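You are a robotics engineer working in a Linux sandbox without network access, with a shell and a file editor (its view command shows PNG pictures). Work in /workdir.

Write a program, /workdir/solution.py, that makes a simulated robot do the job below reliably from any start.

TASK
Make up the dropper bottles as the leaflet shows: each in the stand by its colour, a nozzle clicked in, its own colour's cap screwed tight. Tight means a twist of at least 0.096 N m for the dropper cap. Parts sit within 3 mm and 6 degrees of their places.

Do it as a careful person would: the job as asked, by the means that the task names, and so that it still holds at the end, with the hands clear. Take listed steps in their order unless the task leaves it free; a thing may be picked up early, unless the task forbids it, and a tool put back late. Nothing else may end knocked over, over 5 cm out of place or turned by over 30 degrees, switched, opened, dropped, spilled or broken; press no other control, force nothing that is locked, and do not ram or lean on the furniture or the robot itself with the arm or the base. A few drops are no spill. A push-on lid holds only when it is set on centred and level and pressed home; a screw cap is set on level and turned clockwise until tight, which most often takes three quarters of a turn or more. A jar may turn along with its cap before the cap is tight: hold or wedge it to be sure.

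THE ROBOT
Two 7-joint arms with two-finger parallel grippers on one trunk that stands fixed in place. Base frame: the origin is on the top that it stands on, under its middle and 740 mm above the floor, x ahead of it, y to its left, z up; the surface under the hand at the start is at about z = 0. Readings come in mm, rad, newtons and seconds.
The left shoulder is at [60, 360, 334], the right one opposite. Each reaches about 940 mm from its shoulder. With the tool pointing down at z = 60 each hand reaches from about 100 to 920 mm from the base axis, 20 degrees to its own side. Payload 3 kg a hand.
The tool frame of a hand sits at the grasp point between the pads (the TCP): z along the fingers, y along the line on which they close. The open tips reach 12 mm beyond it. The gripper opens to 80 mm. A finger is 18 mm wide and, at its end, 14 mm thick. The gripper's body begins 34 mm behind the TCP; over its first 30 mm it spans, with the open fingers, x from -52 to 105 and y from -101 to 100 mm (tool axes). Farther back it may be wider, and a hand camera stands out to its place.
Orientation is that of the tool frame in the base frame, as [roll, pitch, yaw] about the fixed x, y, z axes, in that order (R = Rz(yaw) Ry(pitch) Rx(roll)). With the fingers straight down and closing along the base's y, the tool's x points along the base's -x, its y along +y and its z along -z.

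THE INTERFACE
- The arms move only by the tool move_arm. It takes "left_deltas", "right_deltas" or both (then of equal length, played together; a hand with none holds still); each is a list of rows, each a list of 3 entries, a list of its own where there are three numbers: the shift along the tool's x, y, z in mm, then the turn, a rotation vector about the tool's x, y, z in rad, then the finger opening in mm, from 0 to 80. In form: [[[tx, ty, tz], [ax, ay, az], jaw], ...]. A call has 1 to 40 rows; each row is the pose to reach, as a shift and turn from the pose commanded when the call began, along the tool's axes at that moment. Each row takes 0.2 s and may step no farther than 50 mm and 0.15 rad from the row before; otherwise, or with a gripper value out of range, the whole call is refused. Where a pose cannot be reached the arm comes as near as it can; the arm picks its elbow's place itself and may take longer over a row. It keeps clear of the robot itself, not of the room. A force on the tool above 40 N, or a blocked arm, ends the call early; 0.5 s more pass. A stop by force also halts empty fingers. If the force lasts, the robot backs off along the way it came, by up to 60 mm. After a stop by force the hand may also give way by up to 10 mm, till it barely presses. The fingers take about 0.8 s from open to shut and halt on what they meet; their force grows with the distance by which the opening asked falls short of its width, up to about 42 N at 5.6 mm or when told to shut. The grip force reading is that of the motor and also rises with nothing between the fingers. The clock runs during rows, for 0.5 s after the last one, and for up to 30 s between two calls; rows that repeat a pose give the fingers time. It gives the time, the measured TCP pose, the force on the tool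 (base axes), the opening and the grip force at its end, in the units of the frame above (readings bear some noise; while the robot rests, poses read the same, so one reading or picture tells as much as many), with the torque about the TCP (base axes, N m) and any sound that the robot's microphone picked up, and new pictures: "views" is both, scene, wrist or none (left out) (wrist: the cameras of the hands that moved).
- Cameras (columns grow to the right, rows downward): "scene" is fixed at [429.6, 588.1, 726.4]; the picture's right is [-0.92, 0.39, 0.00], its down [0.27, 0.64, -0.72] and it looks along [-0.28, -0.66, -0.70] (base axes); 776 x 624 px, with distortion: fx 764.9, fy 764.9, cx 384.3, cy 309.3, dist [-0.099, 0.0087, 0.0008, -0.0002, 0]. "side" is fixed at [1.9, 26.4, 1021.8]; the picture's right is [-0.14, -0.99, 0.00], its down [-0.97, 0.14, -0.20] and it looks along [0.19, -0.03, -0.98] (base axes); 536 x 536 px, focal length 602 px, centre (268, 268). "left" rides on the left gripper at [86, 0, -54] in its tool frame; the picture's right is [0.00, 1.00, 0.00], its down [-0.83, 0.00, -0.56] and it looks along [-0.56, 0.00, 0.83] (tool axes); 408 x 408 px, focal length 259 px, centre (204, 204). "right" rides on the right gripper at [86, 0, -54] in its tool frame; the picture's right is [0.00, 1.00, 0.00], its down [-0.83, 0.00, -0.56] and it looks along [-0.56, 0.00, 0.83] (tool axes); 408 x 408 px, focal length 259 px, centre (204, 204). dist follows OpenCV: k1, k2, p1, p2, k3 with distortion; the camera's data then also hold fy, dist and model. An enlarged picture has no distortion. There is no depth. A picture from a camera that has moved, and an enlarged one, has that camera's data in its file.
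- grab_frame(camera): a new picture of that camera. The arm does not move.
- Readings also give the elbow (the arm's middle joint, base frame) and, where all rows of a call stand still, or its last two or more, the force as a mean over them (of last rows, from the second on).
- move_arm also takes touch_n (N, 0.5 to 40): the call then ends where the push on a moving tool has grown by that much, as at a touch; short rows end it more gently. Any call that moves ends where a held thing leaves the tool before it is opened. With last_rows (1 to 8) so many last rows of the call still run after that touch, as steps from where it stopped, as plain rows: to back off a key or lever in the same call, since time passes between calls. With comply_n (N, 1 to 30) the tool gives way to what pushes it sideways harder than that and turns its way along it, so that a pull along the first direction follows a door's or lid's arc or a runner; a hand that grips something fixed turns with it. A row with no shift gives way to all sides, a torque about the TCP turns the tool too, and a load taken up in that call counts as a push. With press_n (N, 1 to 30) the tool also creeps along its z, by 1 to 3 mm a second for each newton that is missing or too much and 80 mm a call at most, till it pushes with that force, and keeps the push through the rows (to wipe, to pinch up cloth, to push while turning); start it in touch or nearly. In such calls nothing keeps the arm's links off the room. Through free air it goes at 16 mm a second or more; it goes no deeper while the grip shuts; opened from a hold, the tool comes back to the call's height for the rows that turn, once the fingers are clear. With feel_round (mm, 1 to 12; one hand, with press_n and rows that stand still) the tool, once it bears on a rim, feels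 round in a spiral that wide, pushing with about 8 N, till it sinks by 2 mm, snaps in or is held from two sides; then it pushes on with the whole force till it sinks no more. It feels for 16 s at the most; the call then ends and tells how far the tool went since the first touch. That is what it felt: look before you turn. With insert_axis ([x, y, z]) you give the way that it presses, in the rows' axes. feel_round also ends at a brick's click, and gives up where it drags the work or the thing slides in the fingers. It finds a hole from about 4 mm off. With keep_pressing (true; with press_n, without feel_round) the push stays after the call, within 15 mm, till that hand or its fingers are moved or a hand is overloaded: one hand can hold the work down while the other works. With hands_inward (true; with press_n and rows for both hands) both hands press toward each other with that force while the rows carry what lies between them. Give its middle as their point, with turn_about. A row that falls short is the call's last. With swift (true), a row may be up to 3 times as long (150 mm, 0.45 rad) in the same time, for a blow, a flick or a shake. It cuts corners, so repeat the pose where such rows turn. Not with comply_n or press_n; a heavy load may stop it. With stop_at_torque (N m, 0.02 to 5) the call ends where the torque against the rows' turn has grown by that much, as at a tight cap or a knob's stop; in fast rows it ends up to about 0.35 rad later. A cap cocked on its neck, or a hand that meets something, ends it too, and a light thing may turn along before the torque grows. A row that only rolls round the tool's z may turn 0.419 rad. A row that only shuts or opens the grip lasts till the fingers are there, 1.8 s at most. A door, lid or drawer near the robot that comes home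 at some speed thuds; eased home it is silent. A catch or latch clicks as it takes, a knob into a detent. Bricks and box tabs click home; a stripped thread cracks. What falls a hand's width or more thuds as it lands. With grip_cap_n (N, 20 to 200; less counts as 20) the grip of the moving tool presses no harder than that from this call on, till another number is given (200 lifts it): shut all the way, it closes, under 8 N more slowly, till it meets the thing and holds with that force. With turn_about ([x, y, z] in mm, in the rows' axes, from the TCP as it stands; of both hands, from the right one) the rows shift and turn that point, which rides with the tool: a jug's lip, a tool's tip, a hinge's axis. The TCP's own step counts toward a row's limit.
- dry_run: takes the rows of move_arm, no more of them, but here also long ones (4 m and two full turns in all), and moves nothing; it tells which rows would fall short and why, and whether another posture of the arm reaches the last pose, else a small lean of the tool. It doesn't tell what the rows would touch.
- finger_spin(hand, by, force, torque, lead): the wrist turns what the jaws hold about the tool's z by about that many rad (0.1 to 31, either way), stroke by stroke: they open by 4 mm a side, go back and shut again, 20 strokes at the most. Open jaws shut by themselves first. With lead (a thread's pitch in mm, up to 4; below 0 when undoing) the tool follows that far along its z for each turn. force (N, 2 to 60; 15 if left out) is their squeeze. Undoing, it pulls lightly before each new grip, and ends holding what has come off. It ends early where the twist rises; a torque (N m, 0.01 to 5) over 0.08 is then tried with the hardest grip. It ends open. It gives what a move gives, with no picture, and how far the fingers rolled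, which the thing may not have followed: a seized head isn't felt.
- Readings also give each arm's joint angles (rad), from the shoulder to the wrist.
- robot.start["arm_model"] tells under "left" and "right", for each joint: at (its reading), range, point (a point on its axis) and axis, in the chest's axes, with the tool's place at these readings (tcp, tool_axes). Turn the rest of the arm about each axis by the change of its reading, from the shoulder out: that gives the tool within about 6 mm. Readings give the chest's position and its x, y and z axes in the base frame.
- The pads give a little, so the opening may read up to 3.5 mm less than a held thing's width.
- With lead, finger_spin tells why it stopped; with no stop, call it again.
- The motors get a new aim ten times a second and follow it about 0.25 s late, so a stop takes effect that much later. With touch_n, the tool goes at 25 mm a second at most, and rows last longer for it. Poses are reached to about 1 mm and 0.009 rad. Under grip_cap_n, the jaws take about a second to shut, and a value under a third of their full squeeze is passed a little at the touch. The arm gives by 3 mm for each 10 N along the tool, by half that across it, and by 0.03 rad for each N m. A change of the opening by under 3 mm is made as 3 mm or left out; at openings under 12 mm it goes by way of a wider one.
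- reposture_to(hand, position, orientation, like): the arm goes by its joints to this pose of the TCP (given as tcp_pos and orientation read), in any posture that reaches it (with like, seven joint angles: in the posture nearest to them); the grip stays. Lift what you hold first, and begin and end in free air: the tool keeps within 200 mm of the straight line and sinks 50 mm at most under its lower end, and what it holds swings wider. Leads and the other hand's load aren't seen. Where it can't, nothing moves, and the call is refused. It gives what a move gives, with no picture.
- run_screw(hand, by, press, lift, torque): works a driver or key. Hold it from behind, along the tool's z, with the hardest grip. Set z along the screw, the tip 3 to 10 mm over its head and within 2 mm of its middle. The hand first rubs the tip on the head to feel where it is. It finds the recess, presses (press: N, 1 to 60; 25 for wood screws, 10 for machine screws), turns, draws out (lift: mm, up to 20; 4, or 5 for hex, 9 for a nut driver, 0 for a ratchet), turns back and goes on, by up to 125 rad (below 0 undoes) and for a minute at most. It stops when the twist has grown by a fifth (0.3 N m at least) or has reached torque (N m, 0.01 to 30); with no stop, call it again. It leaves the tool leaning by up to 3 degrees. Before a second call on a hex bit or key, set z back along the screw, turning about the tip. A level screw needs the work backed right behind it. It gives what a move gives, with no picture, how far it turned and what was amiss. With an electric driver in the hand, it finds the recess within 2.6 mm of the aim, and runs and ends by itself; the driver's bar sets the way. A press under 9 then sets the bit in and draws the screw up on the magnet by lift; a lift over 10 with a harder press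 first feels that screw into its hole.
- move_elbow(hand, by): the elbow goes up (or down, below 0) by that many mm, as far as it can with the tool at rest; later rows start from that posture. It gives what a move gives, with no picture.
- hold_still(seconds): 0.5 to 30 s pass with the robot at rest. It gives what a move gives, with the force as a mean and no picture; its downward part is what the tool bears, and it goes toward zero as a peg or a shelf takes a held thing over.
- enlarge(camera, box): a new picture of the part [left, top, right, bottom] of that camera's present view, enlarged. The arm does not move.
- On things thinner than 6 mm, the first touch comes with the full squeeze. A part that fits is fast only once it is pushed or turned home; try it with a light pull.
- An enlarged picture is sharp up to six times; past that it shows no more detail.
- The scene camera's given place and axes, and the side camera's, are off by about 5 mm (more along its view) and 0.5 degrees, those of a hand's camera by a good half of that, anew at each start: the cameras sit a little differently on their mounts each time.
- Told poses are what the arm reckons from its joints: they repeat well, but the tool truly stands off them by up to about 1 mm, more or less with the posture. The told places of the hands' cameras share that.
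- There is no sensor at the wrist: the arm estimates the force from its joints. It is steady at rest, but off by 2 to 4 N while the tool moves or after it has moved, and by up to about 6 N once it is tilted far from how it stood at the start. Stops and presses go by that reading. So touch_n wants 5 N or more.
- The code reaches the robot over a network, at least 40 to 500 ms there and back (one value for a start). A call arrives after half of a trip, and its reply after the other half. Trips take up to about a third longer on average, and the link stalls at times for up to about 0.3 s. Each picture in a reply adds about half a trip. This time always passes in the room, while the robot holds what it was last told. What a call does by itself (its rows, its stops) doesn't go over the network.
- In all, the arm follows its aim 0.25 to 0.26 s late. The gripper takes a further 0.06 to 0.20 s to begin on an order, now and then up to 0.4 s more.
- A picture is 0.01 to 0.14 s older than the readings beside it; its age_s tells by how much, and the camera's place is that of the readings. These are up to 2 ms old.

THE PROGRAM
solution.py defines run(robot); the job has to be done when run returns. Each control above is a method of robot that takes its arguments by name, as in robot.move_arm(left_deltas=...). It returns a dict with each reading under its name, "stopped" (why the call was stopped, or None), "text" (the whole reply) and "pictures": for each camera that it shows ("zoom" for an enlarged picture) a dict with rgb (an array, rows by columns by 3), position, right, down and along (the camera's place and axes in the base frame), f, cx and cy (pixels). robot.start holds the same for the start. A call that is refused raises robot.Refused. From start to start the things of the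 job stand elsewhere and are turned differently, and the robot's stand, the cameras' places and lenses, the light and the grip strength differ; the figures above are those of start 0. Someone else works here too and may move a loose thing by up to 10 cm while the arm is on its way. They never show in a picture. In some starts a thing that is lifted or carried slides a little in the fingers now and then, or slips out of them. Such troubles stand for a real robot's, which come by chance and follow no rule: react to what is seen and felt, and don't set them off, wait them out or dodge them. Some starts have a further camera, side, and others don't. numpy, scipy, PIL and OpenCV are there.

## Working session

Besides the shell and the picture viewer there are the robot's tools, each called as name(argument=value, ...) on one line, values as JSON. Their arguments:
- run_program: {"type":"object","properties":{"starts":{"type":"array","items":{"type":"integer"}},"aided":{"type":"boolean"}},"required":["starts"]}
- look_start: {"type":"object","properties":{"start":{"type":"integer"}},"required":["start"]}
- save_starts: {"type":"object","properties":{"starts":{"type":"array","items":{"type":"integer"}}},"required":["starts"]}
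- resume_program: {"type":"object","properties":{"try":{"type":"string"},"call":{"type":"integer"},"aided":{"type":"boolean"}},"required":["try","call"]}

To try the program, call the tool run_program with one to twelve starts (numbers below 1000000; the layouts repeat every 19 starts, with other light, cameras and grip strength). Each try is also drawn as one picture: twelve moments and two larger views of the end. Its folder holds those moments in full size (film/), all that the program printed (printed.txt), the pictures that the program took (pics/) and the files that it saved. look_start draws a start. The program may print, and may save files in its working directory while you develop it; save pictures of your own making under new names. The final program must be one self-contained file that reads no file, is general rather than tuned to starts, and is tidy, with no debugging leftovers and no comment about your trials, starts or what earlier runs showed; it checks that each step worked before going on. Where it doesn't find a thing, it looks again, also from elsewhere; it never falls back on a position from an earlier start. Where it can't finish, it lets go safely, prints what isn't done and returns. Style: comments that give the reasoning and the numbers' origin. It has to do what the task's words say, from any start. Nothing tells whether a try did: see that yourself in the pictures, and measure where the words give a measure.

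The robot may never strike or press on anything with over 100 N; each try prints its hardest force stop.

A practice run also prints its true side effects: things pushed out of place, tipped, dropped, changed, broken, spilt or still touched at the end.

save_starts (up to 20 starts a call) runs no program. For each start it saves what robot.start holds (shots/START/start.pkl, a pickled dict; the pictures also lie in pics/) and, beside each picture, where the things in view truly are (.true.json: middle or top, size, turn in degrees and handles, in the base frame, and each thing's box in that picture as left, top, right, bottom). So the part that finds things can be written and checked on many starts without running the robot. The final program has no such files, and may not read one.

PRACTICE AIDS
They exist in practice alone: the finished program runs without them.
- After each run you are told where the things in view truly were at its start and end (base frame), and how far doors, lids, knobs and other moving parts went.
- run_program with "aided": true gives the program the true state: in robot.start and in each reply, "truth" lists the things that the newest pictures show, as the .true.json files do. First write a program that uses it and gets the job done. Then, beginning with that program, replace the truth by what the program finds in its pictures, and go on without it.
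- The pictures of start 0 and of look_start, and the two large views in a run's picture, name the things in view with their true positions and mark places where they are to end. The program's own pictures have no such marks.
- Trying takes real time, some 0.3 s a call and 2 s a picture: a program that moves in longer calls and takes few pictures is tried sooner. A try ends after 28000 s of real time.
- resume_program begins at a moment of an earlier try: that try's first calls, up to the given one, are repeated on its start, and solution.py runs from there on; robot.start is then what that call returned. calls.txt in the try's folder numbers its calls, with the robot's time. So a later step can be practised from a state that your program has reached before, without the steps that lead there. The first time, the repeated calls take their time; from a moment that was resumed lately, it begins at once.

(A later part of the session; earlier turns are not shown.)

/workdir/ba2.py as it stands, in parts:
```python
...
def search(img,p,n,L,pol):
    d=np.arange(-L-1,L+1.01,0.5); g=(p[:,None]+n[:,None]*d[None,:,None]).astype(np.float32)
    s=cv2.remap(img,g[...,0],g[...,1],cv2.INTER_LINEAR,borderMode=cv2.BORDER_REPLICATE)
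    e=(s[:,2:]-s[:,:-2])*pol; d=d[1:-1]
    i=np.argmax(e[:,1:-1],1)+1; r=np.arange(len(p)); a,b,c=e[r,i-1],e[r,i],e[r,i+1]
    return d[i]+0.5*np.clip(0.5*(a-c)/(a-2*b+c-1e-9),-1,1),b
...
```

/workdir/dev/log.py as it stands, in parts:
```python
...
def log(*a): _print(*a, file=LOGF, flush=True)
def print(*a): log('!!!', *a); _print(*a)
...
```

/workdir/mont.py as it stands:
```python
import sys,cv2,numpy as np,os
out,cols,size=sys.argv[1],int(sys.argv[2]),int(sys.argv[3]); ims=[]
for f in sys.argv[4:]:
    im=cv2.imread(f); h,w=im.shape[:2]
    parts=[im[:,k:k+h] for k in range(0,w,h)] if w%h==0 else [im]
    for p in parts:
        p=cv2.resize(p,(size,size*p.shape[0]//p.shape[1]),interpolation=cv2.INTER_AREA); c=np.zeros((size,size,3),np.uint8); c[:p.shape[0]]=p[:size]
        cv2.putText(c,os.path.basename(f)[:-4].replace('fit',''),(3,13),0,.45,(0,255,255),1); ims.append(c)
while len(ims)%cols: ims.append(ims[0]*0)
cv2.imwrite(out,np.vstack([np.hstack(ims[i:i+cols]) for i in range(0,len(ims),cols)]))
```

View /workdir/v/m.jpg

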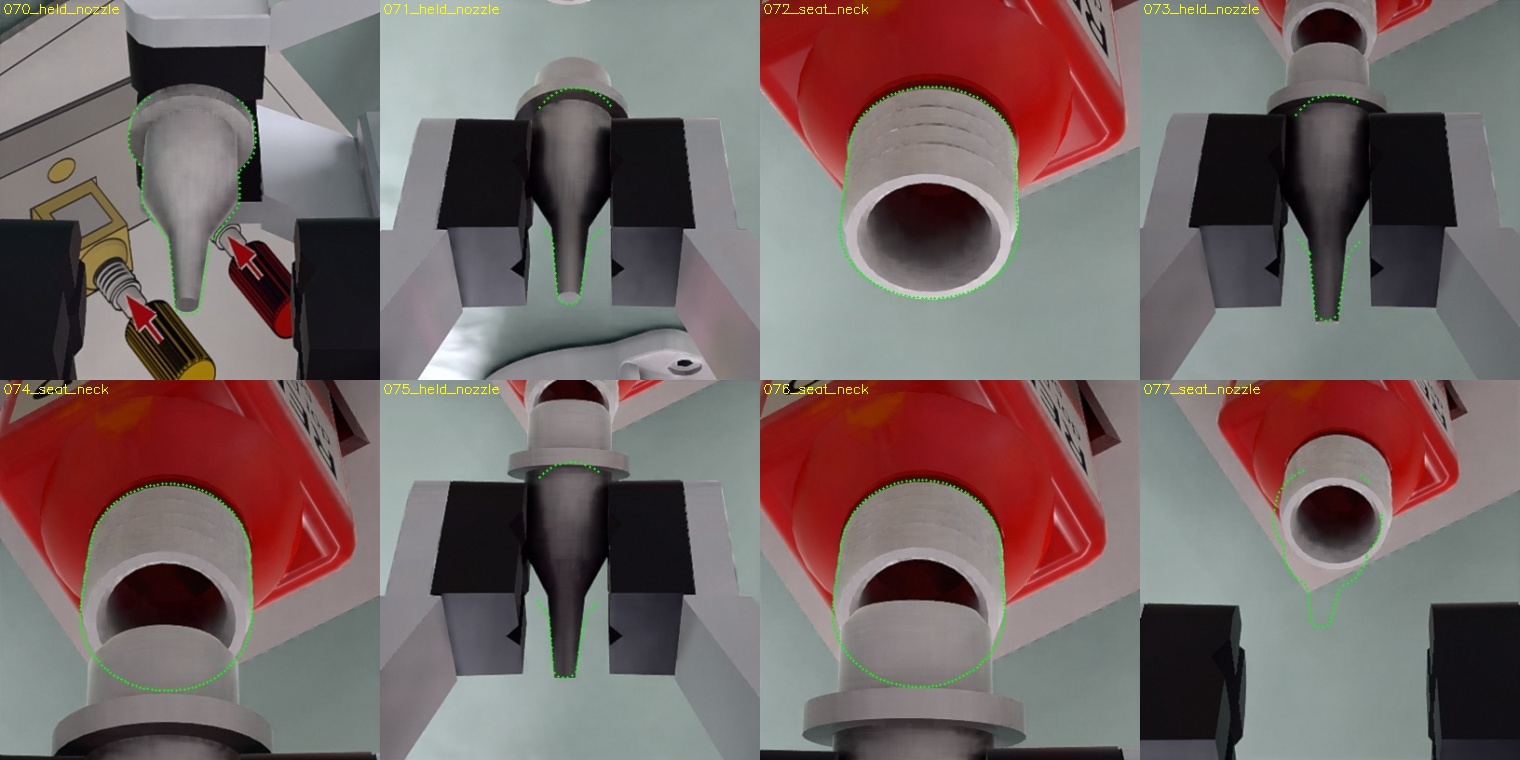

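View /workdir/v/m2.jpg

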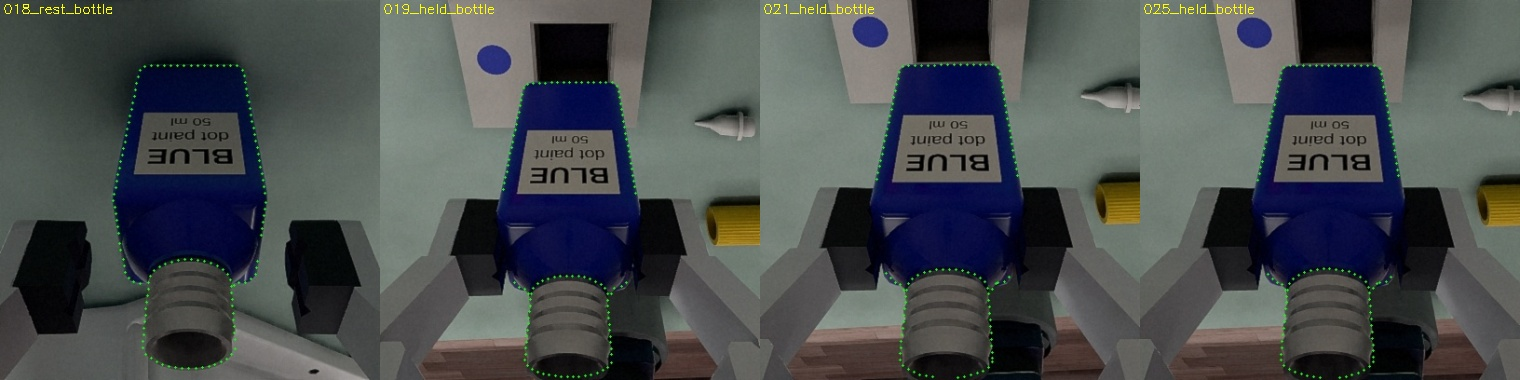

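```bash
cd /workdir && for s in 15 16; do grep -B5 -A7 "!!! the .* arm was stopped" runs/037_start$s/log.txt | cut -c1-175 | grep -v "^--" | sed 's/^ *//; s/Mz=[-0-9.]* //'; echo; done; python - <<'EOF'
import re,glob,numpy as np
for f in sorted(glob.glob('runs/03[27]*/log.txt')):
    ph=''
    for l in open(f):
        if l.startswith(('PUT_IN','HAND_OVER')): ph=l.split()[0]+' '+l.split()[1]; n=0
        if 'measure_held' in l:
            n+=1
            d=np.array(re.search(r'd=\[(.*?)\]',l)[1].split(),float); w=np.array(re.search(r'w=\[(.*?)\]',l)[1].split(),float); m=float(re.search(r'match=(\S+)',l)[1])
            if n==1 and (np.abs(d).max()>2 or np.abs(w).max()>.09 or m<.6): print(f[5:16],ph,l[15:100].strip())
EOF
```

```text
close right nozzle w=32.0 
83.6 r move_arm 3  p=[457.5, 30.1, 54.7] F=[-0.6, 1.5, 1.1] w=32.0  
PUT_DOWN t=85 real=78 right
86.2 r reposture_to   p=[457.2, 29.3, 130.0] F=[0.8, 1.2, 1.0] w=32.0  
88.8 r reposture_to   p=[458.9, -18.1, 132.3] F=[0.1, 1.7, 2.4] w=21.1 DQ=3.79 ['heard: thud', 'stopped (right hand): the held thing left the tool; the commanded
!!! the right arm was stopped: stopped (right hand): the held thing left the tool; the commanded pose is now the measured one; looking again
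CLEAR t=89 real=81 ()
PUT_DOWN t=89 real=81 right
X right reposture_to the nozzle slipped out of the right hand
!!! the nozzle slipped out of the right hand; looking again
CLEAR t=95 real=84 ()
100.0 r reposture_to   p=[339.8, -399.8, 500.0] F=[0.5, 1.0, -0.1] w=0.0  
SURVEY t=100 real=86 ()
374.2 r move_arm 1 {'touch_n': 10.0} p=[385.3, 337.0, 58.9] F=[-0.2, 0.2, 0.3] w=45.9  
376.3 r move_arm 1 {'touch_n': 10.0} p=[385.7, 337.0, 48.9] F=[-0.8, -0.8, 1.6] w=45.9  
379.1 r move_arm 1 {'grip_cap_n': 20.0} p=[385.7, 337.0, 49.0] F=[-0.4, -1.1, 1.2] w=33.0  
close right yellow bottle w=33.0 
381.5 r move_arm 3  p=[385.9, 336.4, 88.9] F=[-0.5, 1.4, -1.0] w=25.4  ['stopped in row 3 (right hand): the held thing left the tool; the commanded pose is now 
!!! the right arm was stopped: stopped in row 3 (right hand): the held thing left the tool; the commanded pose is now the measured one; looking again
CLEAR t=382 real=282 ()
PUT_DOWN t=382 real=282 right
386.6 r move_arm 20  p=[416.4, 358.2, 88.7] F=[0.3, 0.4, 1.7] w=16.5  
387.8 r move_arm 3  p=[420.3, 359.8, 90.0] F=[-0.6, 1.4, -0.3] w=16.5  
LOWER t=388 real=287 right
389.2 r move_arm 11 {'touch_n': 8} p=[420.3, 360.2, 88.3] F=[0.5, 2.2, -1.5] w=16.5  ["stopped in row 4 (right hand): the force on the tool changed by as much as
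-> 38.161748680617876

215.8 r move_arm 1 {'grip_cap_n': 20.0} p=[233.2, 331.2, 49.5] F=[-0.5, -0.2, 0.8] w=33.1  
close right blue bottle w=33.1 
218.5 r move_arm 3  p=[232.7, 331.1, 89.5] F=[-0.1, -0.4, -1.0] w=33.1  
PUT_IN t=220 real=158 right blue
222.1 r move_arm 10  p=[233.5, 331.9, 135.0] F=[0.2, -0.4, -1.8] w=25.6  ['stopped in row 6 (right hand): the held thing left the tool; the commanded pose is no
!!! the right arm was stopped: stopped in row 6 (right hand): the held thing left the tool; the commanded pose is now the measured one; looking again
CLEAR t=222 real=160 ()
PUT_DOWN t=222 real=160 right
X right move_arm the blue bottle slipped out of the right hand
!!! the blue bottle slipped out of the right hand; looking again
CLEAR t=227 real=163 ()
228.6 r reposture_to   p=[290.9, 354.7, 130.3] F=[1.2, 0.1, -1.3] w=0.0  
232.3 r reposture_to   p=[339.8, -400.6, 500.0] F=[0.5, 0.4, -0.6] w=0.0  
334.8 r move_arm 9  p=[261.1, 349.9, 128.8] F=[0.6, -0.6, -2.5] w=33.1  
X right reposture_to the right arm refuses: it found no way there; nothing moved
X right reposture_to the right arm refuses: it found no way there; nothing moved
337.7 r reposture_to   p=[277.7, 295.4, 133.2] F=[0.4, -0.1, -1.3] w=33.1  
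339.7 r reposture_to   p=[311.2, 238.8, 140.6] F=[0.7, -0.7, -0.4] w=22.0 DQ=0.11 ['heard: thud', 'stopped (right hand): the held thing left the tool; the comma
!!! the right arm was stopped: stopped (right hand): the held thing left the tool; the commanded pose is now the measured one; looking again
CLEAR t=340 real=235 ()
PUT_DOWN t=340 real=235 right
X right reposture_to the blue bottle slipped out of the right hand
!!! the blue bottle slipped out of the right hand; looking again
CLEAR t=343 real=236 ()
346.5 r reposture_to   p=[339.7, -400.4, 500.4] F=[1.3, 0.2, -0.2] w=0.0  
SURVEY t=346 real=237 ()

032_start6/ PUT_IN t=154 bottle #10 match=0.71 fits=11 d=[-2.5  -0.01  1.95] w=[-0.    0.04 -0.  ] at=[262.31
032_start6/ PUT_IN t=234 bottle #16 match=0.71 fits=1 d=[-2.04 -0.08  1.87] w=[0.   0.03 0.  ] at=[202.59 -25
037_start13 PUT_IN t=182 bottle #13 match=0.79 fits=1 d=[-1.32 -0.09  2.22] w=[-0.01  0.02  0.01] at=[411.98
037_start13 PUT_IN t=244 bottle #19 match=0.73 fits=8 d=[-0.88  0.1   6.36] w=[ 0.    0.01 -0.01] at=[283.08
037_start13 PUT_IN t=637 nozzle #53 match=0.92 fits=8 d=[-0.84 -0.04  5.88] w=[-0.  0. -0.] at=[346.36   1.85
037_start14 PUT_IN t=891 nozzle #71 match=0.71 fits=3 d=[-2.43  0.33  1.37] w=[-0.   -0.25 -0.  ] at=[213.9
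037_start15 PUT_IN t=264 bottle #15 match=0.70 fits=1 d=[-0.82 -0.12  2.59] w=[0.   0.08 0.01] at=[201.96 189
```

```bash
cd /workdir && awk '/^TAKE t=491/,/^TAKE t=609/' runs/037_start15/log.txt | cut -c1-175 | sed 's/^ *//; s/Mz=[-0-9.]* //' | grep -v "reposture\|grip_cap"; cd runs/037_start15; python ../../mont.py /workdir/v/m.jpg 5 300 $(ls fit*rest_bottle.jpg | tail -5); cat ../../src/p5_find.py
```

```text
TAKE t=491 real=371 red bottle at [179.42 426.28  38.96] axis [-0. -0.  1.] leans=False right fit open=46 cost=5.5
500.5 r move_arm 1 {'touch_n': 10.0} p=[237.7, 408.5, 116.0] F=[-0.6, -0.1, 0.2] w=45.9  
measure_resting bottle #32 match=0.83 fits=1 d=[-1.83  0.9   0.13] w=[-0.    0.    0.03] at=[177.63 427.26   0.14]
504.5 r move_arm 3 {'touch_n': 10.0} p=[207.4, 418.3, 83.2] F=[-0.7, 0.8, -0.5] w=45.9  
measure_resting bottle #33 match=0.63 fits=1 d=[-0.43  0.13 -0.23] w=[-0.    0.   -0.01] at=[177.19 427.37  -0.09]
!!! the red bottle is no longer where it was; looking again
CLEAR t=506 real=379 ()
507.3 r move_arm 4  p=[237.7, 408.3, 115.4] F=[2.3, 2.1, -0.8] w=45.9  
SURVEY t=511 real=382 ()
table ('red', 'yellow', 'blue') [262.81 209.4 ] ['nozzle [ 379. -245.    6.] ', 'nozzle [385.  87.   7.] ', 'red cap [428. -89.  13.] ', 'blue cap [ 180. -108.   12.] ', 'n
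TAKE t=538 real=412 red bottle at [177.59 427.18  39.09] axis [-0. -0.  1.] leans=False right fit open=46 cost=8.5
552.5 r move_arm 1 {'touch_n': 10.0} p=[236.6, 411.4, 115.7] F=[-0.4, 0.4, -0.8] w=45.9  
measure_resting bottle #34 match=0.85 fits=1 d=[ 0.32 -0.05 -0.07] w=[0. 0. 0.] at=[177.87 427.21   0.07]
556.4 r move_arm 3 {'touch_n': 10.0} p=[206.6, 418.5, 83.4] F=[0.0, -0.1, 0.6] w=45.9  
measure_resting bottle #35 match=0.67 fits=1 d=[-0.09 -0.02 -0.03] w=[-0.  0. -0.] at=[177.7  427.16   0.04]
!!! the red bottle is no longer where it was; looking again
CLEAR t=558 real=423 ()
559.2 r move_arm 3  p=[237.1, 410.3, 116.0] F=[0.9, 0.5, -0.1] w=45.9  
SURVEY t=563 real=425 ()
table ('red', 'yellow', 'blue') [262.85 209.92] ['nozzle [385.  87.   7.] ', 'nozzle [ 379. -245.    6.] ', 'red cap [428. -89.  13.] ', 'yellow cap [110. -22.  12.] ', 'bl
TAKE t=589 real=458 red bottle at [177.91 427.12  39.02] axis [ 0. -0.  1.] leans=False right fit open=46 cost=6.3
603.0 r move_arm 1 {'touch_n': 10.0} p=[237.9, 411.2, 116.2] F=[-0.8, 1.0, 0.1] w=45.9  
measure_resting bottle #36 match=0.77 fits=1 d=[-0.3  -0.09  0.18] w=[-0. -0.  0.] at=[177.7  427.08   0.25]
!!! the red bottle cannot be taken as planned; planning anew
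CLEAR t=604 real=465 ()
605.3 r move_arm 1  p=[236.8, 410.2, 115.1] F=[0.3, 2.0, 0.4] w=45.9  
TAKE t=609 real=470 nozzle at [384.99  86.94   6.62] axis [ 0.53 -0.8  -0.27] leans=False left give open=24 cost=0.2
# ---------------------------------------------------------------- finding things on the table

CELL = 3.       # side of a cell in the plan of the table
MATCH = 0.55    # the least score of a part: true ones reach 0.6 to 0.95, chance likenesses seldom 0.5
PLAN = np.stack(np.meshgrid(np.arange(0, 760, CELL), np.arange(-660, 661, CELL), [0.], indexing='ij'), -1)[:, :, 0]


def plans(views, colour, height):
    """Each view's likeness map laid on the plan at that height; masked where the view does not show it."""
    layers = []
    for view in views:
        pixels = view.project(PLAN + (0, 0, height))
        layers.append(np.ma.array(sample(cv2.blur(view.likeness(colour), (5, 5)), pixels), mask=~view.shows(pixels)))
    return np.ma.stack(layers)


def oblong(plan, half, angles):
    """Where an oblong with these half sides stands out most from a rim round it: the contrast, and its pose."""
    reach = int(np.hypot(*half) / CELL) + 8
    cells = CELL * corners(*[np.arange(-reach, reach + 1)] * 2, [0]).reshape(2 * reach + 1, -1, 3)
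    best = -1, None
    for angle in angles:
        distance = Block(turn(Z * angle), (*half, 1000)).distance(cells)
        inner, rim = (distance < -2) & (distance > -16), (distance > 3) & (distance < 15)
        scores = cv2.filter2D(plan.astype(np.float32), -1, inner / inner.sum() - rim / rim.sum())
        if scores.max() > best[0]:
            best = scores.max(), shift(*PLAN.reshape(-1, 3)[scores.argmax()]) @ turn(Z * angle)
    return best


def covered(blocks, margin):
    """The cells of the plan that lie under these blocks or within the margin of them."""
    cells = np.zeros(PLAN.shape[:2], bool)
    for block in blocks:
        cells |= block.distance(PLAN + (0, 0, block.place[2, 3])) < margin
    return cells


def peaks(plan, free, count):
    """The plan's clearest spots of a part's size among the free cells. Stripes of 57 mm or more are none."""
    plan = cv2.GaussianBlur(plan.astype(np.float32), (0, 0), 4 / CELL)
    plan = plan - np.maximum(*(cv2.morphologyEx(plan, cv2.MORPH_OPEN, np.ones(line)) for line in ((1, 25), (25, 1))))
    tops = (plan == cv2.dilate(plan, np.ones((9, 9)))) & (plan > 0.12) & free
    return PLAN[tops][np.argsort(-plan[tops])[:count]]


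class Clutter:
    """Whatever else is not bare table, as columns as high as the storage box (159 mm); used like a block."""
    HEIGHT = 165.

    def __init__(self, cells):
        cells = cv2.morphologyEx(cells.astype(np.uint8), cv2.MORPH_OPEN,
                                 cv2.getStructuringElement(cv2.MORPH_ELLIPSE, (19, 19)))
        self.distances = CELL * cv2.distanceTransform(1 - cells, cv2.DIST_L2, 5)

    def distance(self, points):
        cells = np.clip(np.round((points[..., :2] - PLAN[0, 0, :2]) / CELL), 0, np.array(PLAN.shape[:2]) - 1).astype(int)
        return np.hypot(self.distances[cells[..., 0], cells[..., 1]], np.maximum(points[..., 2] - self.HEIGHT, 0))


def find_leaflet(views):
    """The leaflet, from the strip of table that it hides. It faces the robot; the blue lid is no part of it."""
    plan = (plans(views, 'any', 0) - plans(views, 'blue', 0)).min(0).filled(0) * (np.abs(PLAN[..., 1]) < 540)
    contrast, place = oblong(plan, (100, LEAFLET_HALF), np.radians(np.arange(-24, 25, 1.5)))
    if contrast < 0.3:
        raise Trouble('the leaflet is not to be seen')
    place, _ = fit(views, LEAFLET, place @ shift(-100), reach=12)
    return Thing('leaflet', fit(views, LEAFLET, place, reach=4)[0])


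def tints(views, points):
    """For each colour, how much of it the views show at these points."""
    shown = [(view, view.project(points)[view.shows(view.project(points))]) for view in views]
    return np.array([np.concatenate([[0]] + [sample(view.likeness(colour), pixels) for view, pixels in shown
                                             if len(pixels)]).mean() for colour in COLOURS])


def find_stand(views, free, known=None):
    """The stand, and the colours of its dots along its x. Its oblong fits two ways round; the dots tell which."""
    plan = (plans(views, 'any', STAND_HEIGHT) - plans(views, 'wood', STAND_HEIGHT)).min(0).filled(0) * free
    contrast, place = oblong(plan, STAND_HALF, np.radians(np.arange(0, 180, 3)))
    ways = []
    for way in (place, place @ turn(Z * np.pi)):
        way, _ = fit(views, STAND, way, reach=6)
        dots = np.array([tints(views, carry(way, ring(4, STAND_HEIGHT) + (k * PITCH, DOT_Y, 0))) for k in (-1, 0, 1)])
        ways += [(dots[range(3), [COLOURS.index(colour) for colour in order]].min(), order, way)
                 for order in ([known] if known else itertools.permutations(COLOURS))]
    tint, order, place = max(ways, key=first)
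    if contrast < 0.4 or tint < 0.15:
        raise Trouble('the stand with its three dots is not to be seen')
    return Thing('stand', fit(views, STAND, place)[0]), order


def find_holder(views, free):
    contrast, place = oblong(plans(views, 'wood', HOLDER_HEIGHT).mean(0).filled(0) * free, HOLDER_HALF,
                             np.radians(np.arange(0, 180, 4)))
    return Thing('holder', fit(views, HOLDER, place, reach=5)[0]) if contrast > 0.4 else None


def attitudes(kind, spot, fixtures):
    """The ways in which a part may rest near a spot: lists of poses, each with whether it leans."""
    around, up = np.arange(24) * np.pi / 12, np.pi / 2
    gaps = [(thing.blocks()[0].distance(np.r_[spot[:2], 8]), thing) for thing in fixtures]
    levels = [round(2 * thing.middle[2]) for gap, thing in gaps if gap < 0] + [0] * all(gap > -12 for gap, _ in gaps)
    ways = []
    for level in levels:
        turns = {'bottle': ((around[:6], up), (around, 0)), 'cap': ((around[:12], 0), ([0], up)),
                 'nozzle': ((around, NOZZLE_RISE), ([0], up))}[kind]
        ways += [([resting(kind, spot, level, azimuth, rise) for azimuth in azimuths], False) for azimuths, rise in turns]
    if kind == 'nozzle' and HOLDER_HEIGHT in levels:
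        ways[1] = [resting(kind, spot, HOLDER_HEIGHT - PLUG_LENGTH, 0, up)], False      # its plug in a hole
    if kind != 'bottle' and any(-12 < gap < 20 for gap, _ in gaps):
        ways += [([resting(kind, spot, 0, azimuth, rise) for azimuth in around], True) for rise in (-0.7, 0.2, 0.6)]
    return ways


def spread_of(thing):
    """How far a resting part may be off its guessed pose: x, y, z and the turns about them."""
    if thing.leans:
        return 30, 30, 5, 0.4, 0.4, 1
    return 30, 30, 0.3, 0.005, 0.005, float(thing.kind == 'bottle' or abs(thing.axis[2]) < 0.9)


def paint(view, thing):
    """The likeness map of a part. A bottle has white labels and a white neck."""
    white = view.likeness('white')
    if thing.kind == 'nozzle':
        return white
    return np.maximum(view.likeness(thing.colour), white) if thing.kind == 'bottle' else view.likeness(thing.colour)


def seen_in(views, thing, blocks):
    """The views that show most of a part, those that look most steeply on it first."""
    points = carry(thing.place, np.vstack(thing.shape.pieces)[::13])
    good = [view for view in views if (view.shows(view.project(points)) & ~view.hidden(points, blocks)).mean() > 0.7]
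    return sorted(good, key=lambda view: -unit(view.eye - thing.middle)[2])


def score(views, thing, blocks):
    """From 0 to 1, the mean of how well a part's area and its outline match the views."""
    area = np.mean([sweep(view, paint(view, thing), thing.shape, [thing.place], 0)[0][0] for view in views])
    return (area + support(views, thing.shape, thing.place, blocks)) / 2


def refit(views, thing, blocks):
    """A resting part fitted anew. One that was taken to lean, but turns out to lie flat, is laid flat."""
    place, _ = fit(views, thing.shape, thing.place, spread_of(thing), 4, blocks)
    thing = Thing(thing.kind, place, thing.colour, thing.leans)
    flat = thing.laid_flat()
    if thing.leans and angle_between(flat.axis, thing.axis) < 0.12 and abs(flat.middle[2] - thing.middle[2]) < 2:
        return refit(views, flat, blocks)
    return thing


def identify(views, kind, colour, spot, fixtures, radius=14):
    """The best score of such a part near the spot, and the part. Leaning is rare, so it has to match better."""
    blocks = blocks_of(fixtures)
    best = 0, None
    for places, leans in attitudes(kind, spot, fixtures):
        guess = Thing(kind, places[0], colour, leans)
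        shown = seen_in(views, guess, blocks if not leans else ())[:3]
        for match, place in sweep(shown[0], paint(shown[0], guess), guess.shape, places, radius)[:2] if shown else ():
            if match > 0.3:
                thing = refit(shown, Thing(kind, place, colour, leans), blocks)
                best = max(best, (score(shown, thing, blocks) - 0.04 * thing.leans, thing), key=first)
    return best


def right_way_round(views, cap):
    """A cap's pose with its z toward the closed end: inside its rim the open end is darker by a fifth or more."""
    votes = 0
    for view, end in itertools.product(views, (-1, 1)):
        rim, bore = (view.project(carry(cap.place, ring(radius, end * CAP_HALF))) for radius in (11, 4))
        facing = end * cap.axis @ unit(view.eye - cap.middle - end * CAP_HALF * cap.axis)
        if facing > 0.15 and view.shows(rim).all():
            rim, bore = (np.log(np.median(sample(view.rgb, pixels).max(1)) + 8.) for pixels in (rim, bore))
            votes -= end * facing ** 2 * np.clip(rim - bore - 0.2, -0.2, 0.2)
    return cap.place @ turn(Y * np.pi) if votes < 0 else cap.place


def find_parts(views, free, fixtures, wanted):
    """The loose parts: for each (kind, colour) in wanted the best match that no better one overlaps."""
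    found = []
    solid = plans(views, 'any', 14).min(0).filled(0)
    for colour in COLOURS:
        for spot in peaks(solid * plans(views, colour, 14).mean(0).filled(0), free, 4):
            found += [identify(views, kind, colour, spot, fixtures) for kind in ('bottle', 'cap')
                      if (kind, colour) in wanted]
    if ('nozzle', None) in wanted:
        white = np.max([plans(views, 'white', height).mean(0).filled(0) for height in (8, 22)], 0)
        free = free & ~covered(blocks_of(thing for match, thing in found if match > MATCH), 4)
        found += [identify(views, 'nozzle', None, spot, fixtures) for spot in peaks(white, free, 12)]
    parts, wanted = [], list(wanted)
    for match, thing in sorted(found, key=first, reverse=True):
        if (match > MATCH and (thing.kind, thing.colour) in wanted
                and all(block.distance(thing.middle) > 3 for block in blocks_of(parts))):
            wanted.remove((thing.kind, thing.colour))
            if thing.kind == 'cap':
                thing.place = right_way_round(views, thing)
            parts.append(thing)
    return parts


STEPS = ('bottle', 'nozzle', 'cap')
# Height of each part's origin over the table when it is in place. A tight cap's rim is 12.8 mm under the mouth.
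MOUTH = POCKET_FLOOR + BOTTLE_HEIGHT
SEAT_HEIGHT = {'bottle': POCKET_FLOOR, 'nozzle': MOUTH, 'cap': MOUTH - 12.8 + CAP_HALF}
# The robot's mast, which leans back, with its foot and bracket; and the mounting plates of the arms.
ROBOT = [post(shift(z=100) @ turn(-0.15 * Y), 24, 0, 1000), post(shift(), 54, 0, 75), Block(shift(-20, 0, 86), (96, 31, 19)),
         Block(shift(20, 360), (85, 98, 25), 30), Block(shift(20, -360), (85, 98, 25), 30)]


class Table:
    """What is where, and how many of the steps each colour has had."""

    def __init__(self):
        self.leaflet = self.clutter = self.stand = self.holder = self.dots = None
        self.parts = []
        self.stage = dict.fromkeys(COLOURS, 0)

    @property
    def fixtures(self):
        return [thing for thing in (self.stand, self.holder) if thing]

    def seat(self, kind, colour):
        return self.stand.place @ shift((self.dots.index(colour) - 1) * PITCH, POCKET_Y, SEAT_HEIGHT[kind])

    def things(self, *but):
        """All things on the table, but for these and for those in the pockets of these colours."""
        fitted = [Thing(kind, self.seat(kind, colour), colour) for colour in COLOURS if colour not in but
                  for kind in STEPS[:self.stage[colour]]]
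        return [thing for thing in self.fixtures + fitted + self.parts if thing not in but]

    def blocks(self, *but):
        return ROBOT + ([self.clutter] + blocks_of([self.leaflet] + self.things(*but)) if self.leaflet else [])

    def filled(self, kind):
        """The table as it will be when all parts of that kind are in place, without the loose parts."""
        table = copy.copy(self)
        table.parts, table.stage = [], dict.fromkeys(COLOURS, STEPS.index(kind) + 1)
        return table

    def takers(self, part):
        """The colours that still need this part."""
        return [colour for colour in COLOURS if part.colour in (colour, None) and part.kind in STEPS[self.stage[colour]:]]

    def wanted(self):
        return [(kind, None if kind == 'nozzle' else colour) for colour in COLOURS for kind in STEPS[self.stage[colour]:]]

    def missing(self):
        """The parts that are still needed, but have not been found."""
        return list(Counter(self.wanted()) - Counter((part.kind, part.colour) for part in self.parts))

    def read(self, views):
        """Take everything anew from views of the whole table."""
        leaflet = find_leaflet(views)
        behind = covered([Block(leaflet.place @ shift(200), (200, LEAFLET_HALF, 1))], 8)
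        robot = covered(ROBOT[1:] + BASES, 4)
        free = ~behind & ~robot & (PLAN[..., 0] < leaflet.place[0, 3] + 200)
        self.stand, self.dots = find_stand(views, free, self.dots)
        self.holder = find_holder(views, free)
        # The table shows through the box's walls, so the box counts by its lid.
        cells = (plans(views, 'any', 0).min(0).filled(1) > 0.4) & ~behind & ~robot & ~covered(blocks_of(self.fixtures), 8)
        self.leaflet, self.clutter = leaflet, Clutter(cells | (plans(views, 'blue', 155).min(0).filled(0) > 0.4))
        free &= (self.clutter.distances > 9) & ~covered(self.stand.blocks(), 2)
        before, self.parts = self.parts, find_parts(views, free, self.fixtures, self.wanted())
        for k, part in enumerate(self.parts):   # what has not moved keeps its pose, which may come from a closer look
            for old in before:
                along = part.axis @ old.axis
                if (str(old) == str(part) and np.linalg.norm(old.middle - part.middle) < 2.5
                        and (abs(along) if part.kind == 'cap' else along) > 0.99):
                    self.parts[k] = old
```

View /workdir/v/m.jpg

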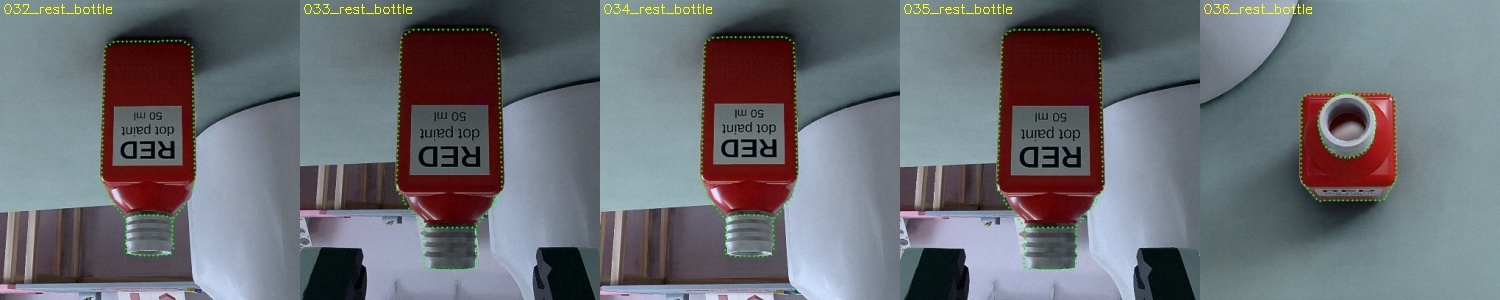

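```bash
cd /workdir && cat src/p3_vision.py; cat sv.py
```

```text
# ---------------------------------------------------------------- pictures and outline fitting

class View:
    """A picture with the pose of its camera (x right, y down, z along the view)."""

    def __init__(self, picture, camera, covers=(), table=(0, 0)):
        """covers: convex pieces in front of all else. table: the table's green and warm in this camera."""
        self.rgb, self.focal, self.camera, self.table = picture['rgb'], picture['f'], camera, table
        self.centre = np.array([picture['cx'], picture['cy']]) - 0.5    # pixel k spans k to k + 1
        self.size = np.array(self.rgb.shape[1::-1])
        self.eye = camera[:3, 3]
        # Differences of logarithms keep a surface's colour the same in light and shade.
        red, green, blue = cv2.split(np.log(cv2.GaussianBlur(self.rgb.astype(np.float32), (0, 0), 0.8) + 8))
        self.light, self.green, self.warm = (red + green + blue) / 3, green - (red + blue) / 2, red - blue
        # White differs from the table by only 0.1 in green, so that channel is raised above shadow edges.
        self.channels = cv2.merge([self.light, 5 * self.green, self.warm])
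        self.covers = [self.hull(cover)[1] for cover in covers]
        self.maps = {}

    def depth(self, points):
        return (points - self.eye) @ self.camera[:3, 2]

    def project(self, points):
        local = (points - self.eye) @ self.camera[:3, :3]
        return self.centre + self.focal * local[..., :2] / np.maximum(local[..., 2:], 1)

    def scale(self, point):
        """Pixels a mm at that point."""
        return self.focal / max(self.depth(point), 1)

    def ray(self, pixels):
        flat = (np.asarray(pixels, float) - self.centre) / self.focal
        return np.concatenate([flat, np.ones_like(flat[..., :1])], -1) @ self.camera[:3, :3].T

    def on_level(self, pixels, height):
        ray = self.ray(pixels)
        return self.eye + ray * (height - self.eye[2]) / np.minimum(ray[..., 2:], -1e-3)

    def hull(self, points):
        pixels = self.project(points)
        order = cv2.convexHull(pixels.astype(np.float32), returnPoints=False).ravel()
        return order, pixels[order]

    def shows(self, pixels, margin=2):
        """Which pixels lie in the picture and are not behind a finger."""
        seen = ((pixels > margin) & (pixels < self.size - 1 - margin)).all(-1)
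        for cover in self.covers:
            seen &= outside(cover, pixels) > margin
        return seen

    def hidden(self, points, blocks):
        """Which points have a block between them and the camera."""
        steps = np.geomspace(1.5, 150, 30)
        toward = self.eye - points
        rays = points[:, None] + steps[:, None] * (toward / np.linalg.norm(toward, axis=1)[:, None])[:, None]
        middle = rays.mean(0)
        width = np.linalg.norm(rays[:, 0] - middle[0], axis=1).max()
        hidden = np.zeros(len(points), bool)
        for block in blocks:
            near = block.distance(middle) < width
            if near.any():
                hidden |= (block.distance(rays[:, near]) < -0.3).any(1)
        return hidden

    def likeness(self, colour):
        """From 0 to 1, how much each pixel looks like that colour; 'any' is all but the table's."""
        if colour not in self.maps:
            green, warm = self.green - self.table[0], self.warm - self.table[1]
            # Sun and shade change the table's green by 0.02 and its warm by 0.2; each ramp begins there or beyond.
            if colour == 'red':
                found = ramp(-green, 0.2, 0.4) * ramp(warm, 0.5, 0.9)
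            elif colour == 'yellow':
                found = ramp(green, 0.05, 0.2) * ramp(warm, 0.7, 1.2)
            elif colour == 'blue':
                found = ramp(-warm, 0.5, 0.9)
            elif colour == 'wood':
                found = ramp(warm, 0.35, 0.6) * ramp(-np.abs(green + 0.05), -0.25, -0.15)
            elif colour == 'white':
                found = (ramp(-green, 0.015, 0.07) * ramp(-np.abs(warm), -0.65, -0.45) * ramp(green, -0.35, -0.25)
                         * ramp(self.light - np.median(self.light), -1.2, -0.8))
            else:
                found = np.maximum(ramp(-green, 0.015, 0.07), ramp(np.abs(warm), 0.35, 0.6))
            self.maps[colour] = found
        return self.maps[colour]


def ramp(values, low, high):
    return np.clip((values - low) / (high - low), 0, 1).astype(np.float32)


def sample(image, pixels):
    pixels = np.asarray(pixels, np.float32)
    if pixels.ndim == 2:
        return sample(image, pixels[None])[0]
    return cv2.remap(image, pixels[..., 0], pixels[..., 1], cv2.INTER_LINEAR, borderMode=cv2.BORDER_REPLICATE)


def sides(hull):
    edges = np.roll(hull, -1, 0) - hull
    lengths = np.linalg.norm(edges, axis=1) + 1e-9
    return edges, lengths, np.c_[edges[:, 1], -edges[:, 0]] / lengths[:, None]


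def outside(hull, pixels):
    """How far pixels lie outside a convex polygon (below 0: inside)."""
    _, lengths, normals = sides(hull)
    real = lengths > 1e-3
    return (pixels @ normals[real].T - (hull * normals).sum(1)[real]).max(-1)


def outline(view, shape, place, blocks=()):
    """Points of the shape's visible outline: in its own frame, as pixels, and the outward normals."""
    spacing = max(1.5, shape.radius * view.scale(carry(place, shape.middle)) / 25)
    pieces = shape.pieces + shape.marks
    hulls = [view.hull(carry(place, piece)) for piece in pieces]
    found = []
    for k, (order, hull) in enumerate(hulls):
        edges, lengths, normals = sides(hull)
        ends = np.cumsum(lengths)
        along = np.arange(spacing / 2, ends[-1], spacing)
        side = np.searchsorted(ends, along)
        share = (1 - (ends[side] - along) / lengths[side])[:, None]
        points = pieces[k][order[side]] * (1 - share) + pieces[k][np.roll(order, -1)[side]] * share
        pixels = hull[side] + edges[side] * share
        seen = view.shows(pixels)
        for m, (_, other) in enumerate(hulls):
            if m != k and k < len(shape.pieces):
                seen &= outside(other, pixels) > 0.5
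        found.append(np.c_[points, pixels, normals[side]][seen])
    found = np.vstack(found)
    if len(found):
        found = found[~view.hidden(carry(place, found[:, :3]), blocks)]
    return found[:, :3], found[:, 3:5], found[:, 5:]


def find_edges(image, pixels, normals, reach):
    """Offset along each normal to the strongest edge within reach, and that edge's slope.

    In a picture of one channel only edges from dark to bright count.
    """
    steps = np.arange(-reach - 1, reach + 1.01, 0.5)
    profile = sample(image, pixels[:, None] + normals[:, None] * steps[:, None])
    slope = profile[:, 2:] - profile[:, :-2]
    if slope.ndim == 3:
        slope = np.linalg.norm(slope, axis=2)
    steps = steps[1:-1]
    best = np.argmax((slope * (1 - 0.4 * (steps / reach) ** 2))[:, 1:-1], 1) + 1
    before, peak, after = (slope[np.arange(len(best)), best + k] for k in (-1, 0, 1))
    vertex = np.clip(0.5 * (before - after) / np.minimum(before - 2 * peak + after, -1e-9), -1, 1)
    return steps[best] + 0.5 * vertex, peak


FLAT = (30, 30, 0, 0, 0, 1)     # spreads for a thing that rests on a level: x, y and its turn about z
FREE = (30, 30, 30, 1, 1, 1)
EDGE = 0.05                     # the least slope a pixel of a true edge; grain stays below it


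def fit(views, shape, place, spread=FLAT, reach=3., blocks=(), axes=np.eye(3)):
    """Move a shape until its outline lies on the edges in all views.

    spread tells how far it may be off in shift and turn along axes; reach is the first search range in mm.
    What the blocks hide is left out. Gives the pose and the share of the outline that has an edge under it.
    """
    basis = np.kron(np.eye(2), axes) * np.array(spread, float)
    moved = np.zeros(6)
    for share in (1, 0.6, 0.35, 0.2, 0.12):
        matches = []
        for view in views:
            points, pixels, normals = outline(view, shape, place, blocks)
            if len(points):
                scale = view.scale(carry(place, shape.middle))
                span = max(reach * share * scale, 2)
                offsets, slopes = find_edges(view.channels, pixels, normals, span)
                matches.append((view, points, pixels + offsets[:, None] * normals, normals,
                                np.minimum(slopes / (2 * EDGE), 1), scale, span))
        for _ in range(3):
            pivot = carry(place, shape.middle)
            normal, pull = np.eye(6), -moved
            for view, points, edges, normals, trust, scale, span in matches:
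                points = carry(place, points)
                pixels = view.project(points)
                misses = ((edges - pixels) * normals).sum(1)
                slant = ((pixels - view.centre) * normals).sum(1) / view.focal
                pushes = np.c_[normals, -slant] @ view.camera[:3, :3].T * (view.focal / view.depth(points))[:, None]
                rows = np.c_[pushes, np.cross(points - pivot, pushes)] @ basis
                # Cauchy weights drop stray edges. Neighbours err alike, so a point counts as good to 0.4 mm only.
                weights = trust / (1 + (misses / (0.3 * span)) ** 2) / (1 + (0.4 * scale) ** 2)
                normal = normal + rows.T @ (rows * weights[:, None])
                pull = pull + rows.T @ (weights * misses)
            step = np.linalg.solve(normal, pull)
            moved = moved + step
            step = basis @ step
            place = shift(*pivot + step[:3]) @ turn(step[3:]) @ shift(*-pivot) @ place
    return place, support(views, shape, place, blocks)


def support(views, shape, place, blocks=()):
    """The share of the outline that has an edge within a third of a mm (a pixel at least)."""
    hits = [np.zeros(0)]
    for view in views:
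        _, pixels, normals = outline(view, shape, place, blocks)
        if len(pixels):
            near = max(view.scale(carry(place, shape.middle)) / 3, 1)
            offsets, slopes = find_edges(view.channels, pixels, normals, 2.5 * near)
            hits.append((np.abs(offsets) < near) & (slopes > EDGE))
    hits = np.concatenate(hits)
    return hits.sum() / max(len(hits), 30)


def sweep(view, likeness, shape, places, radius):
    """Slide each pose's silhouette over a likeness map, up to radius mm; the best matches come first.

    The score is the correlation of the map with the silhouette against a band round it.
    """
    middle = carry(places[0], shape.middle)
    grain = shape.radius / 22                     # mm a cell: fine enough to show a flange or a corner
    zoom = 1 / (grain * view.scale(middle))
    half, span = 36, int(radius / grain) + 1
    spot = view.project(middle)
    if zoom < 0.7:
        likeness = cv2.GaussianBlur(likeness, (0, 0), 0.4 / zoom)
    grid = np.stack(np.meshgrid(*[np.arange(-half - span, half + span + 1)] * 2), -1)
    patch = sample(likeness, spot + grid / zoom) * view.shows(spot + grid / zoom, 0).astype(np.float32)
    matches = []
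    for place in places:
        centre = carry(place, shape.middle)
        inner = np.zeros((2 * half + 1,) * 2, np.uint8)
        for piece in shape.pieces + shape.marks:
            cells = (view.hull(carry(place, piece))[1] - view.project(centre)) * zoom + half
            cv2.fillConvexPoly(inner, np.round(cells * 16).astype(np.int32), 1, shift=4)
        both = cv2.dilate(inner, cv2.getStructuringElement(cv2.MORPH_ELLIPSE, (9, 9))).astype(np.float32)
        share, window = inner.sum() / both.sum(), both / both.sum()
        mean, square, cross = (cv2.matchTemplate(image, kernel.astype(np.float32), cv2.TM_CCORR) for image, kernel in
                               ((patch, window), (patch ** 2, window), (patch, (inner - share) * window)))
        scores = cross / np.sqrt(share * (1 - share) * (np.maximum(square - mean ** 2, 0) + 0.01))
        _, best, _, cell = cv2.minMaxLoc(scores)
        there = view.on_level(spot + (np.array(cell) - span) / zoom, centre[2])
        matches.append((best, shift(*there - centre) @ place))
    return sorted(matches, key=first, reverse=True)


# ---------------------------------------------------------------- the hand's camera

# Where the camera is meant to sit in the tool frame; its true seat is up to 6 mm off.
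MOUNT = aimed((86.3, 0, -54.1), (-0.5622, 0, 0.8270), Y)


def finger_lines(opening):
    """Edges of both fingers as points in the tool frame, each with the direction from dark to bright."""
    lines = []
    for side in (-1, 1):
        for start, end, toward in (((8.87, 9.36, -4.5), (8.87, 9.36, 7.5), Y),    # black pad to white finger
                                   ((7.5, 7.96, -5.79), (-3, 7.96, -5.79), Y),    # the same behind the pad
                                   ((7.4, 3, 10.87), (7.4, 7, 10.97), Z),         # the pad's tip
                                   ((8.52, 2, -5.11), (8.52, 7.5, -5.11), Z)):    # the pad's heel
            mirror = np.array([1, side, 1])
            lines.append(((np.linspace(start, end, 12) + (0, opening / 2, 0)) * mirror, toward * mirror))
    return lines


def calibrate(shots):
    """The camera's true seat, from enlarged pictures of the fingers: (picture, opening) pairs."""
    greys = [cv2.GaussianBlur(np.sqrt(picture['rgb'].astype(np.float32).mean(2)), (0, 0), 0.8) for picture, _ in shots]
    views = [View(picture, MOUNT) for picture, _ in shots]

    def lines_in(view, opening, margin):
        for k, (points, toward) in enumerate(finger_lines(opening)):
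            pixels = view.project(points)
            if view.shows(pixels, margin).all():
                normal = unit((pixels[-1] - pixels[0])[::-1] * (1, -1))
                yield k, points, pixels, normal * np.sign(normal @ (view.project(points[0] + toward) - pixels[0]))

    # Coarse: of all seats on a grid of 0.8 mm, the one that has most contrast across the lines.
    seats = corners(*[np.arange(-8, 8.1, 0.8)] * 3)
    contrast = np.zeros(len(seats))
    for view, grey, (_, opening) in zip(views, greys, shots):
        soft = cv2.GaussianBlur(grey, (0, 0), 4)
        for _, points, _, normal in lines_in(view, opening, -20):
            pixels = view.project(points[::3] - seats[:, None])
            contrast += np.minimum(sample(soft, pixels + 5 * normal) - sample(soft, pixels - 5 * normal), 4).sum(1)

    def seat(errors):
        return shift(*MOUNT[:3, 3] + errors[:3]) @ turn(errors[3:6]) @ shift(*-MOUNT[:3, 3]) @ MOUNT

    def openings(errors):
        for view, (_, opening) in zip(views, shots):
            view.camera = seat(errors)
            view.eye = view.camera[:3, 3]
        return [opening + errors[6 + (opening > 40)] for _, opening in shots]

    # Fine: shift, turn and the error of the two openings, each held by how far it is likely to be off.
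    errors = np.r_[seats[contrast.argmax()], np.zeros(5)]
    likely = np.array([3, 3, 3, 0.004, 0.004, 0.004, 0.15, 0.15])
    for reach in (14, 7, 4):
        edges = []
        for n, (view, grey, opening) in enumerate(zip(views, greys, openings(errors))):
            for k, _, pixels, normal in lines_in(view, opening, 4):
                offsets, _ = find_edges(grey, pixels, np.tile(normal, (len(pixels), 1)), reach)
                edges.append((n, k, pixels @ normal + offsets, normal))

        def misses(errors):
            lines = [finger_lines(opening) for opening in openings(errors)]
            return np.concatenate([(views[n].project(lines[n][k][0]) @ normal - found) * 1000 / views[n].focal
                                   for n, k, found, normal in edges] + [errors / likely])    # in tenths of a mm

        result = least_squares(misses, errors, loss='soft_l1', x_scale=likely, max_nfev=20)
        errors = result.x
    if np.median(np.abs(result.fun)) > 1:
        raise Trouble('the fingers do not show clearly enough to calibrate the camera')
    return seat(errors)
import pickle,glob,numpy as np,cv2,time
from core import *
from layouts import truth
np.set_printoptions(precision=2,suppress=True,linewidth=170)
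def load(s):
    f=sorted(glob.glob(f'/workdir/runs/*_start{s}/survey.pkl'))[-1]
    vs=[View(p,c,cov) for _,p,c,cov in pickle.load(open(f,'rb'))]
    for v in vs:
        px=v.project(corners(np.arange(150,400,10),np.arange(-450,451,10),[0])); px=px[v.shows(px)]
        v.table=[np.median(sample(c,px)) for c in (v.green,v.warm)]
    return vs
def tr(s,name): return [t for t in truth(s) if name in t['name']]
```

```bash
cd /workdir && grep "look_at_seat neck" runs/037_start13/log.txt | head -5 | cut -c1-150; grep -h "measure_held bottle" runs/03[27]*/log.txt | cut -c16-100 | sed 's/fits=//; s/match=//; s/ at.*//' | paste - - | head -16;  python mont.py v/m.jpg 4 380 runs/037_start13/fit013*.jpg runs/037_start13/fit019*.jpg $(ls runs/037_start13/fit*held_bottle.jpg | tail -1) runs/037_start15/fit015*.jpg; grep -h -A1 "^   ->" runs/03[27]*/log.txt | grep -- "->" | awk '{if ($2=="True"||$2=="False") print $2; else print ($2>8?"high":"ok")}' | sort | uniq -c
```

```text
   look_at_seat neck #15 match=0.93 fits=2 d=[-1.5  -0.13  0.59] w=[ 0.  0. -0.] at=[409.39  -5.03   4.49]
   look_at_seat neck #27 match=0.65 fits=2 d=[-0.94 -0.14 -2.86] w=[ 0.  0. -0.] at=[281.64   6.93   1.04]
   look_at_seat neck #28 match=0.70 fits=5 d=[-1.81 -0.23 -2.78] w=[ 0.  0. -0.] at=[282.21   6.91   1.12]
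   look_at_seat neck #29 match=0.83 fits=2 d=[ 1.94 -0.19  0.24] w=[ 0.  0. -0.] at=[284.16   6.72   4.14]
   look_at_seat neck #37 match=0.89 fits=2 d=[-1.72 -0.17  0.77] w=[0. 0. 0.] at=[345.31   1.03   4.67]
 bottle #13 0.81 1 d=[-0.49 -0.1   0.89] w=[-0. -0. -0.]	 bottle #19 0.84 1 d=[-1.24 -0.06  1.45] w=[-0.    0.01  0.  ]
 bottle #25 0.76 1 d=[-0.39 -0.09  0.59] w=[ 0.01  0.01 -0.  ]	 bottle #27 0.77 1 d=[0.06 0.12 0.03] w=[-0.    0.01 -0.  ]
 bottle #13 0.79 1 d=[-1.46  0.14  1.55] w=[-0.    0.01 -0.  ]	 bottle #19 0.74 1 d=[-0.69 -0.1   1.  ] w=[ 0. -0. -0.]
 bottle #25 0.93 1 d=[0.79 0.1  0.66] w=[-0. -0.  0.]	 bottle #4 0.72 11 d=[-1.71  0.01  1.32] w=[-0.    0.03 -0.  ]
 bottle #10 0.71 11 d=[-2.5  -0.01  1.95] w=[-0.    0.04 -0.  ]	 bottle #16 0.71 1 d=[-2.04 -0.08  1.87] w=[0.   0.03 0.  ]
 bottle #18 0.73 1 d=[-0.48 -0.02  0.25] w=[0. 0. 0.]	 bottle #20 0.71 1 d=[-0.09  0.03 -0.07] w=[ 0. -0. -0.]
 bottle #17 0.82 1 d=[-1.21 -0.09  1.41] w=[0.   0.02 0.  ]	 bottle #23 0.83 1 d=[-1.03 -0.01  0.96] w=[-0.    0.01  0.  ]
 bottle #29 0.88 1 d=[-1.17 -0.01  1.47] w=[-0.    0.02  0.  ]	 bottle #12 0.85 1 d=[-1.25 -0.11  1.71] w=[ 0.01  0.02 -0.  ]
 bottle #18 0.78 1 d=[-0.55 -0.03  1.12] w=[ 0.01 -0.   -0.  ]	 bottle #24 0.81 1 d=[-1.21 -0.07  1.09] w=[0.   0.01 0.  ]
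 bottle #26 0.83 1 d=[-0.11  0.02  0.02] w=[-0.  0. -0.]	 bottle #13 0.79 1 d=[-1.32 -0.09  2.22] w=[-0.01  0.02  0.01]
 bottle #19 0.73 8 d=[-0.88  0.1   6.36] w=[ 0.    0.01 -0.01]	 bottle #21 0.79 1 d=[-0.05 -0.03 -0.21] w=[-0.   -0.01  0.  ]
 bottle #23 0.83 1 d=[-0.48 -0.    0.42] w=[-0.  0.  0.]	 bottle #25 0.76 1 d=[ 0.37  0.01 -0.4 ] w=[-0.   -0.01 -0.  ]
 bottle #33 0.82 1 d=[-1.12 -0.09  1.58] w=[-0.01  0.02  0.  ]	 bottle #35 0.84 1 d=[ 0.07 -0.05 -0.29] w=[-0.  0.  0.]
 bottle #25 0.80 1 d=[-0.62  0.    1.45] w=[ 0.    0.01 -0.  ]	 bottle #31 0.85 1 d=[-1.07 -0.08  1.56] w=[-0.    0.02  0.  ]
 bottle #40 0.89 1 d=[-0.11 -0.16  0.59] w=[ 0.   -0.01  0.  ]	 bottle #42 0.91 1 d=[ 0.11 -0.01  0.11] w=[0.   0.01 0.  ]
 bottle #44 0.90 1 d=[ 0.44  0.03 -0.14] w=[ 0.    0.01 -0.  ]	 bottle #15 0.70 1 d=[-0.82 -0.12  2.59] w=[0.   0.08 0.01]
      2 False
     24 True
     14 high
    209 ok
```

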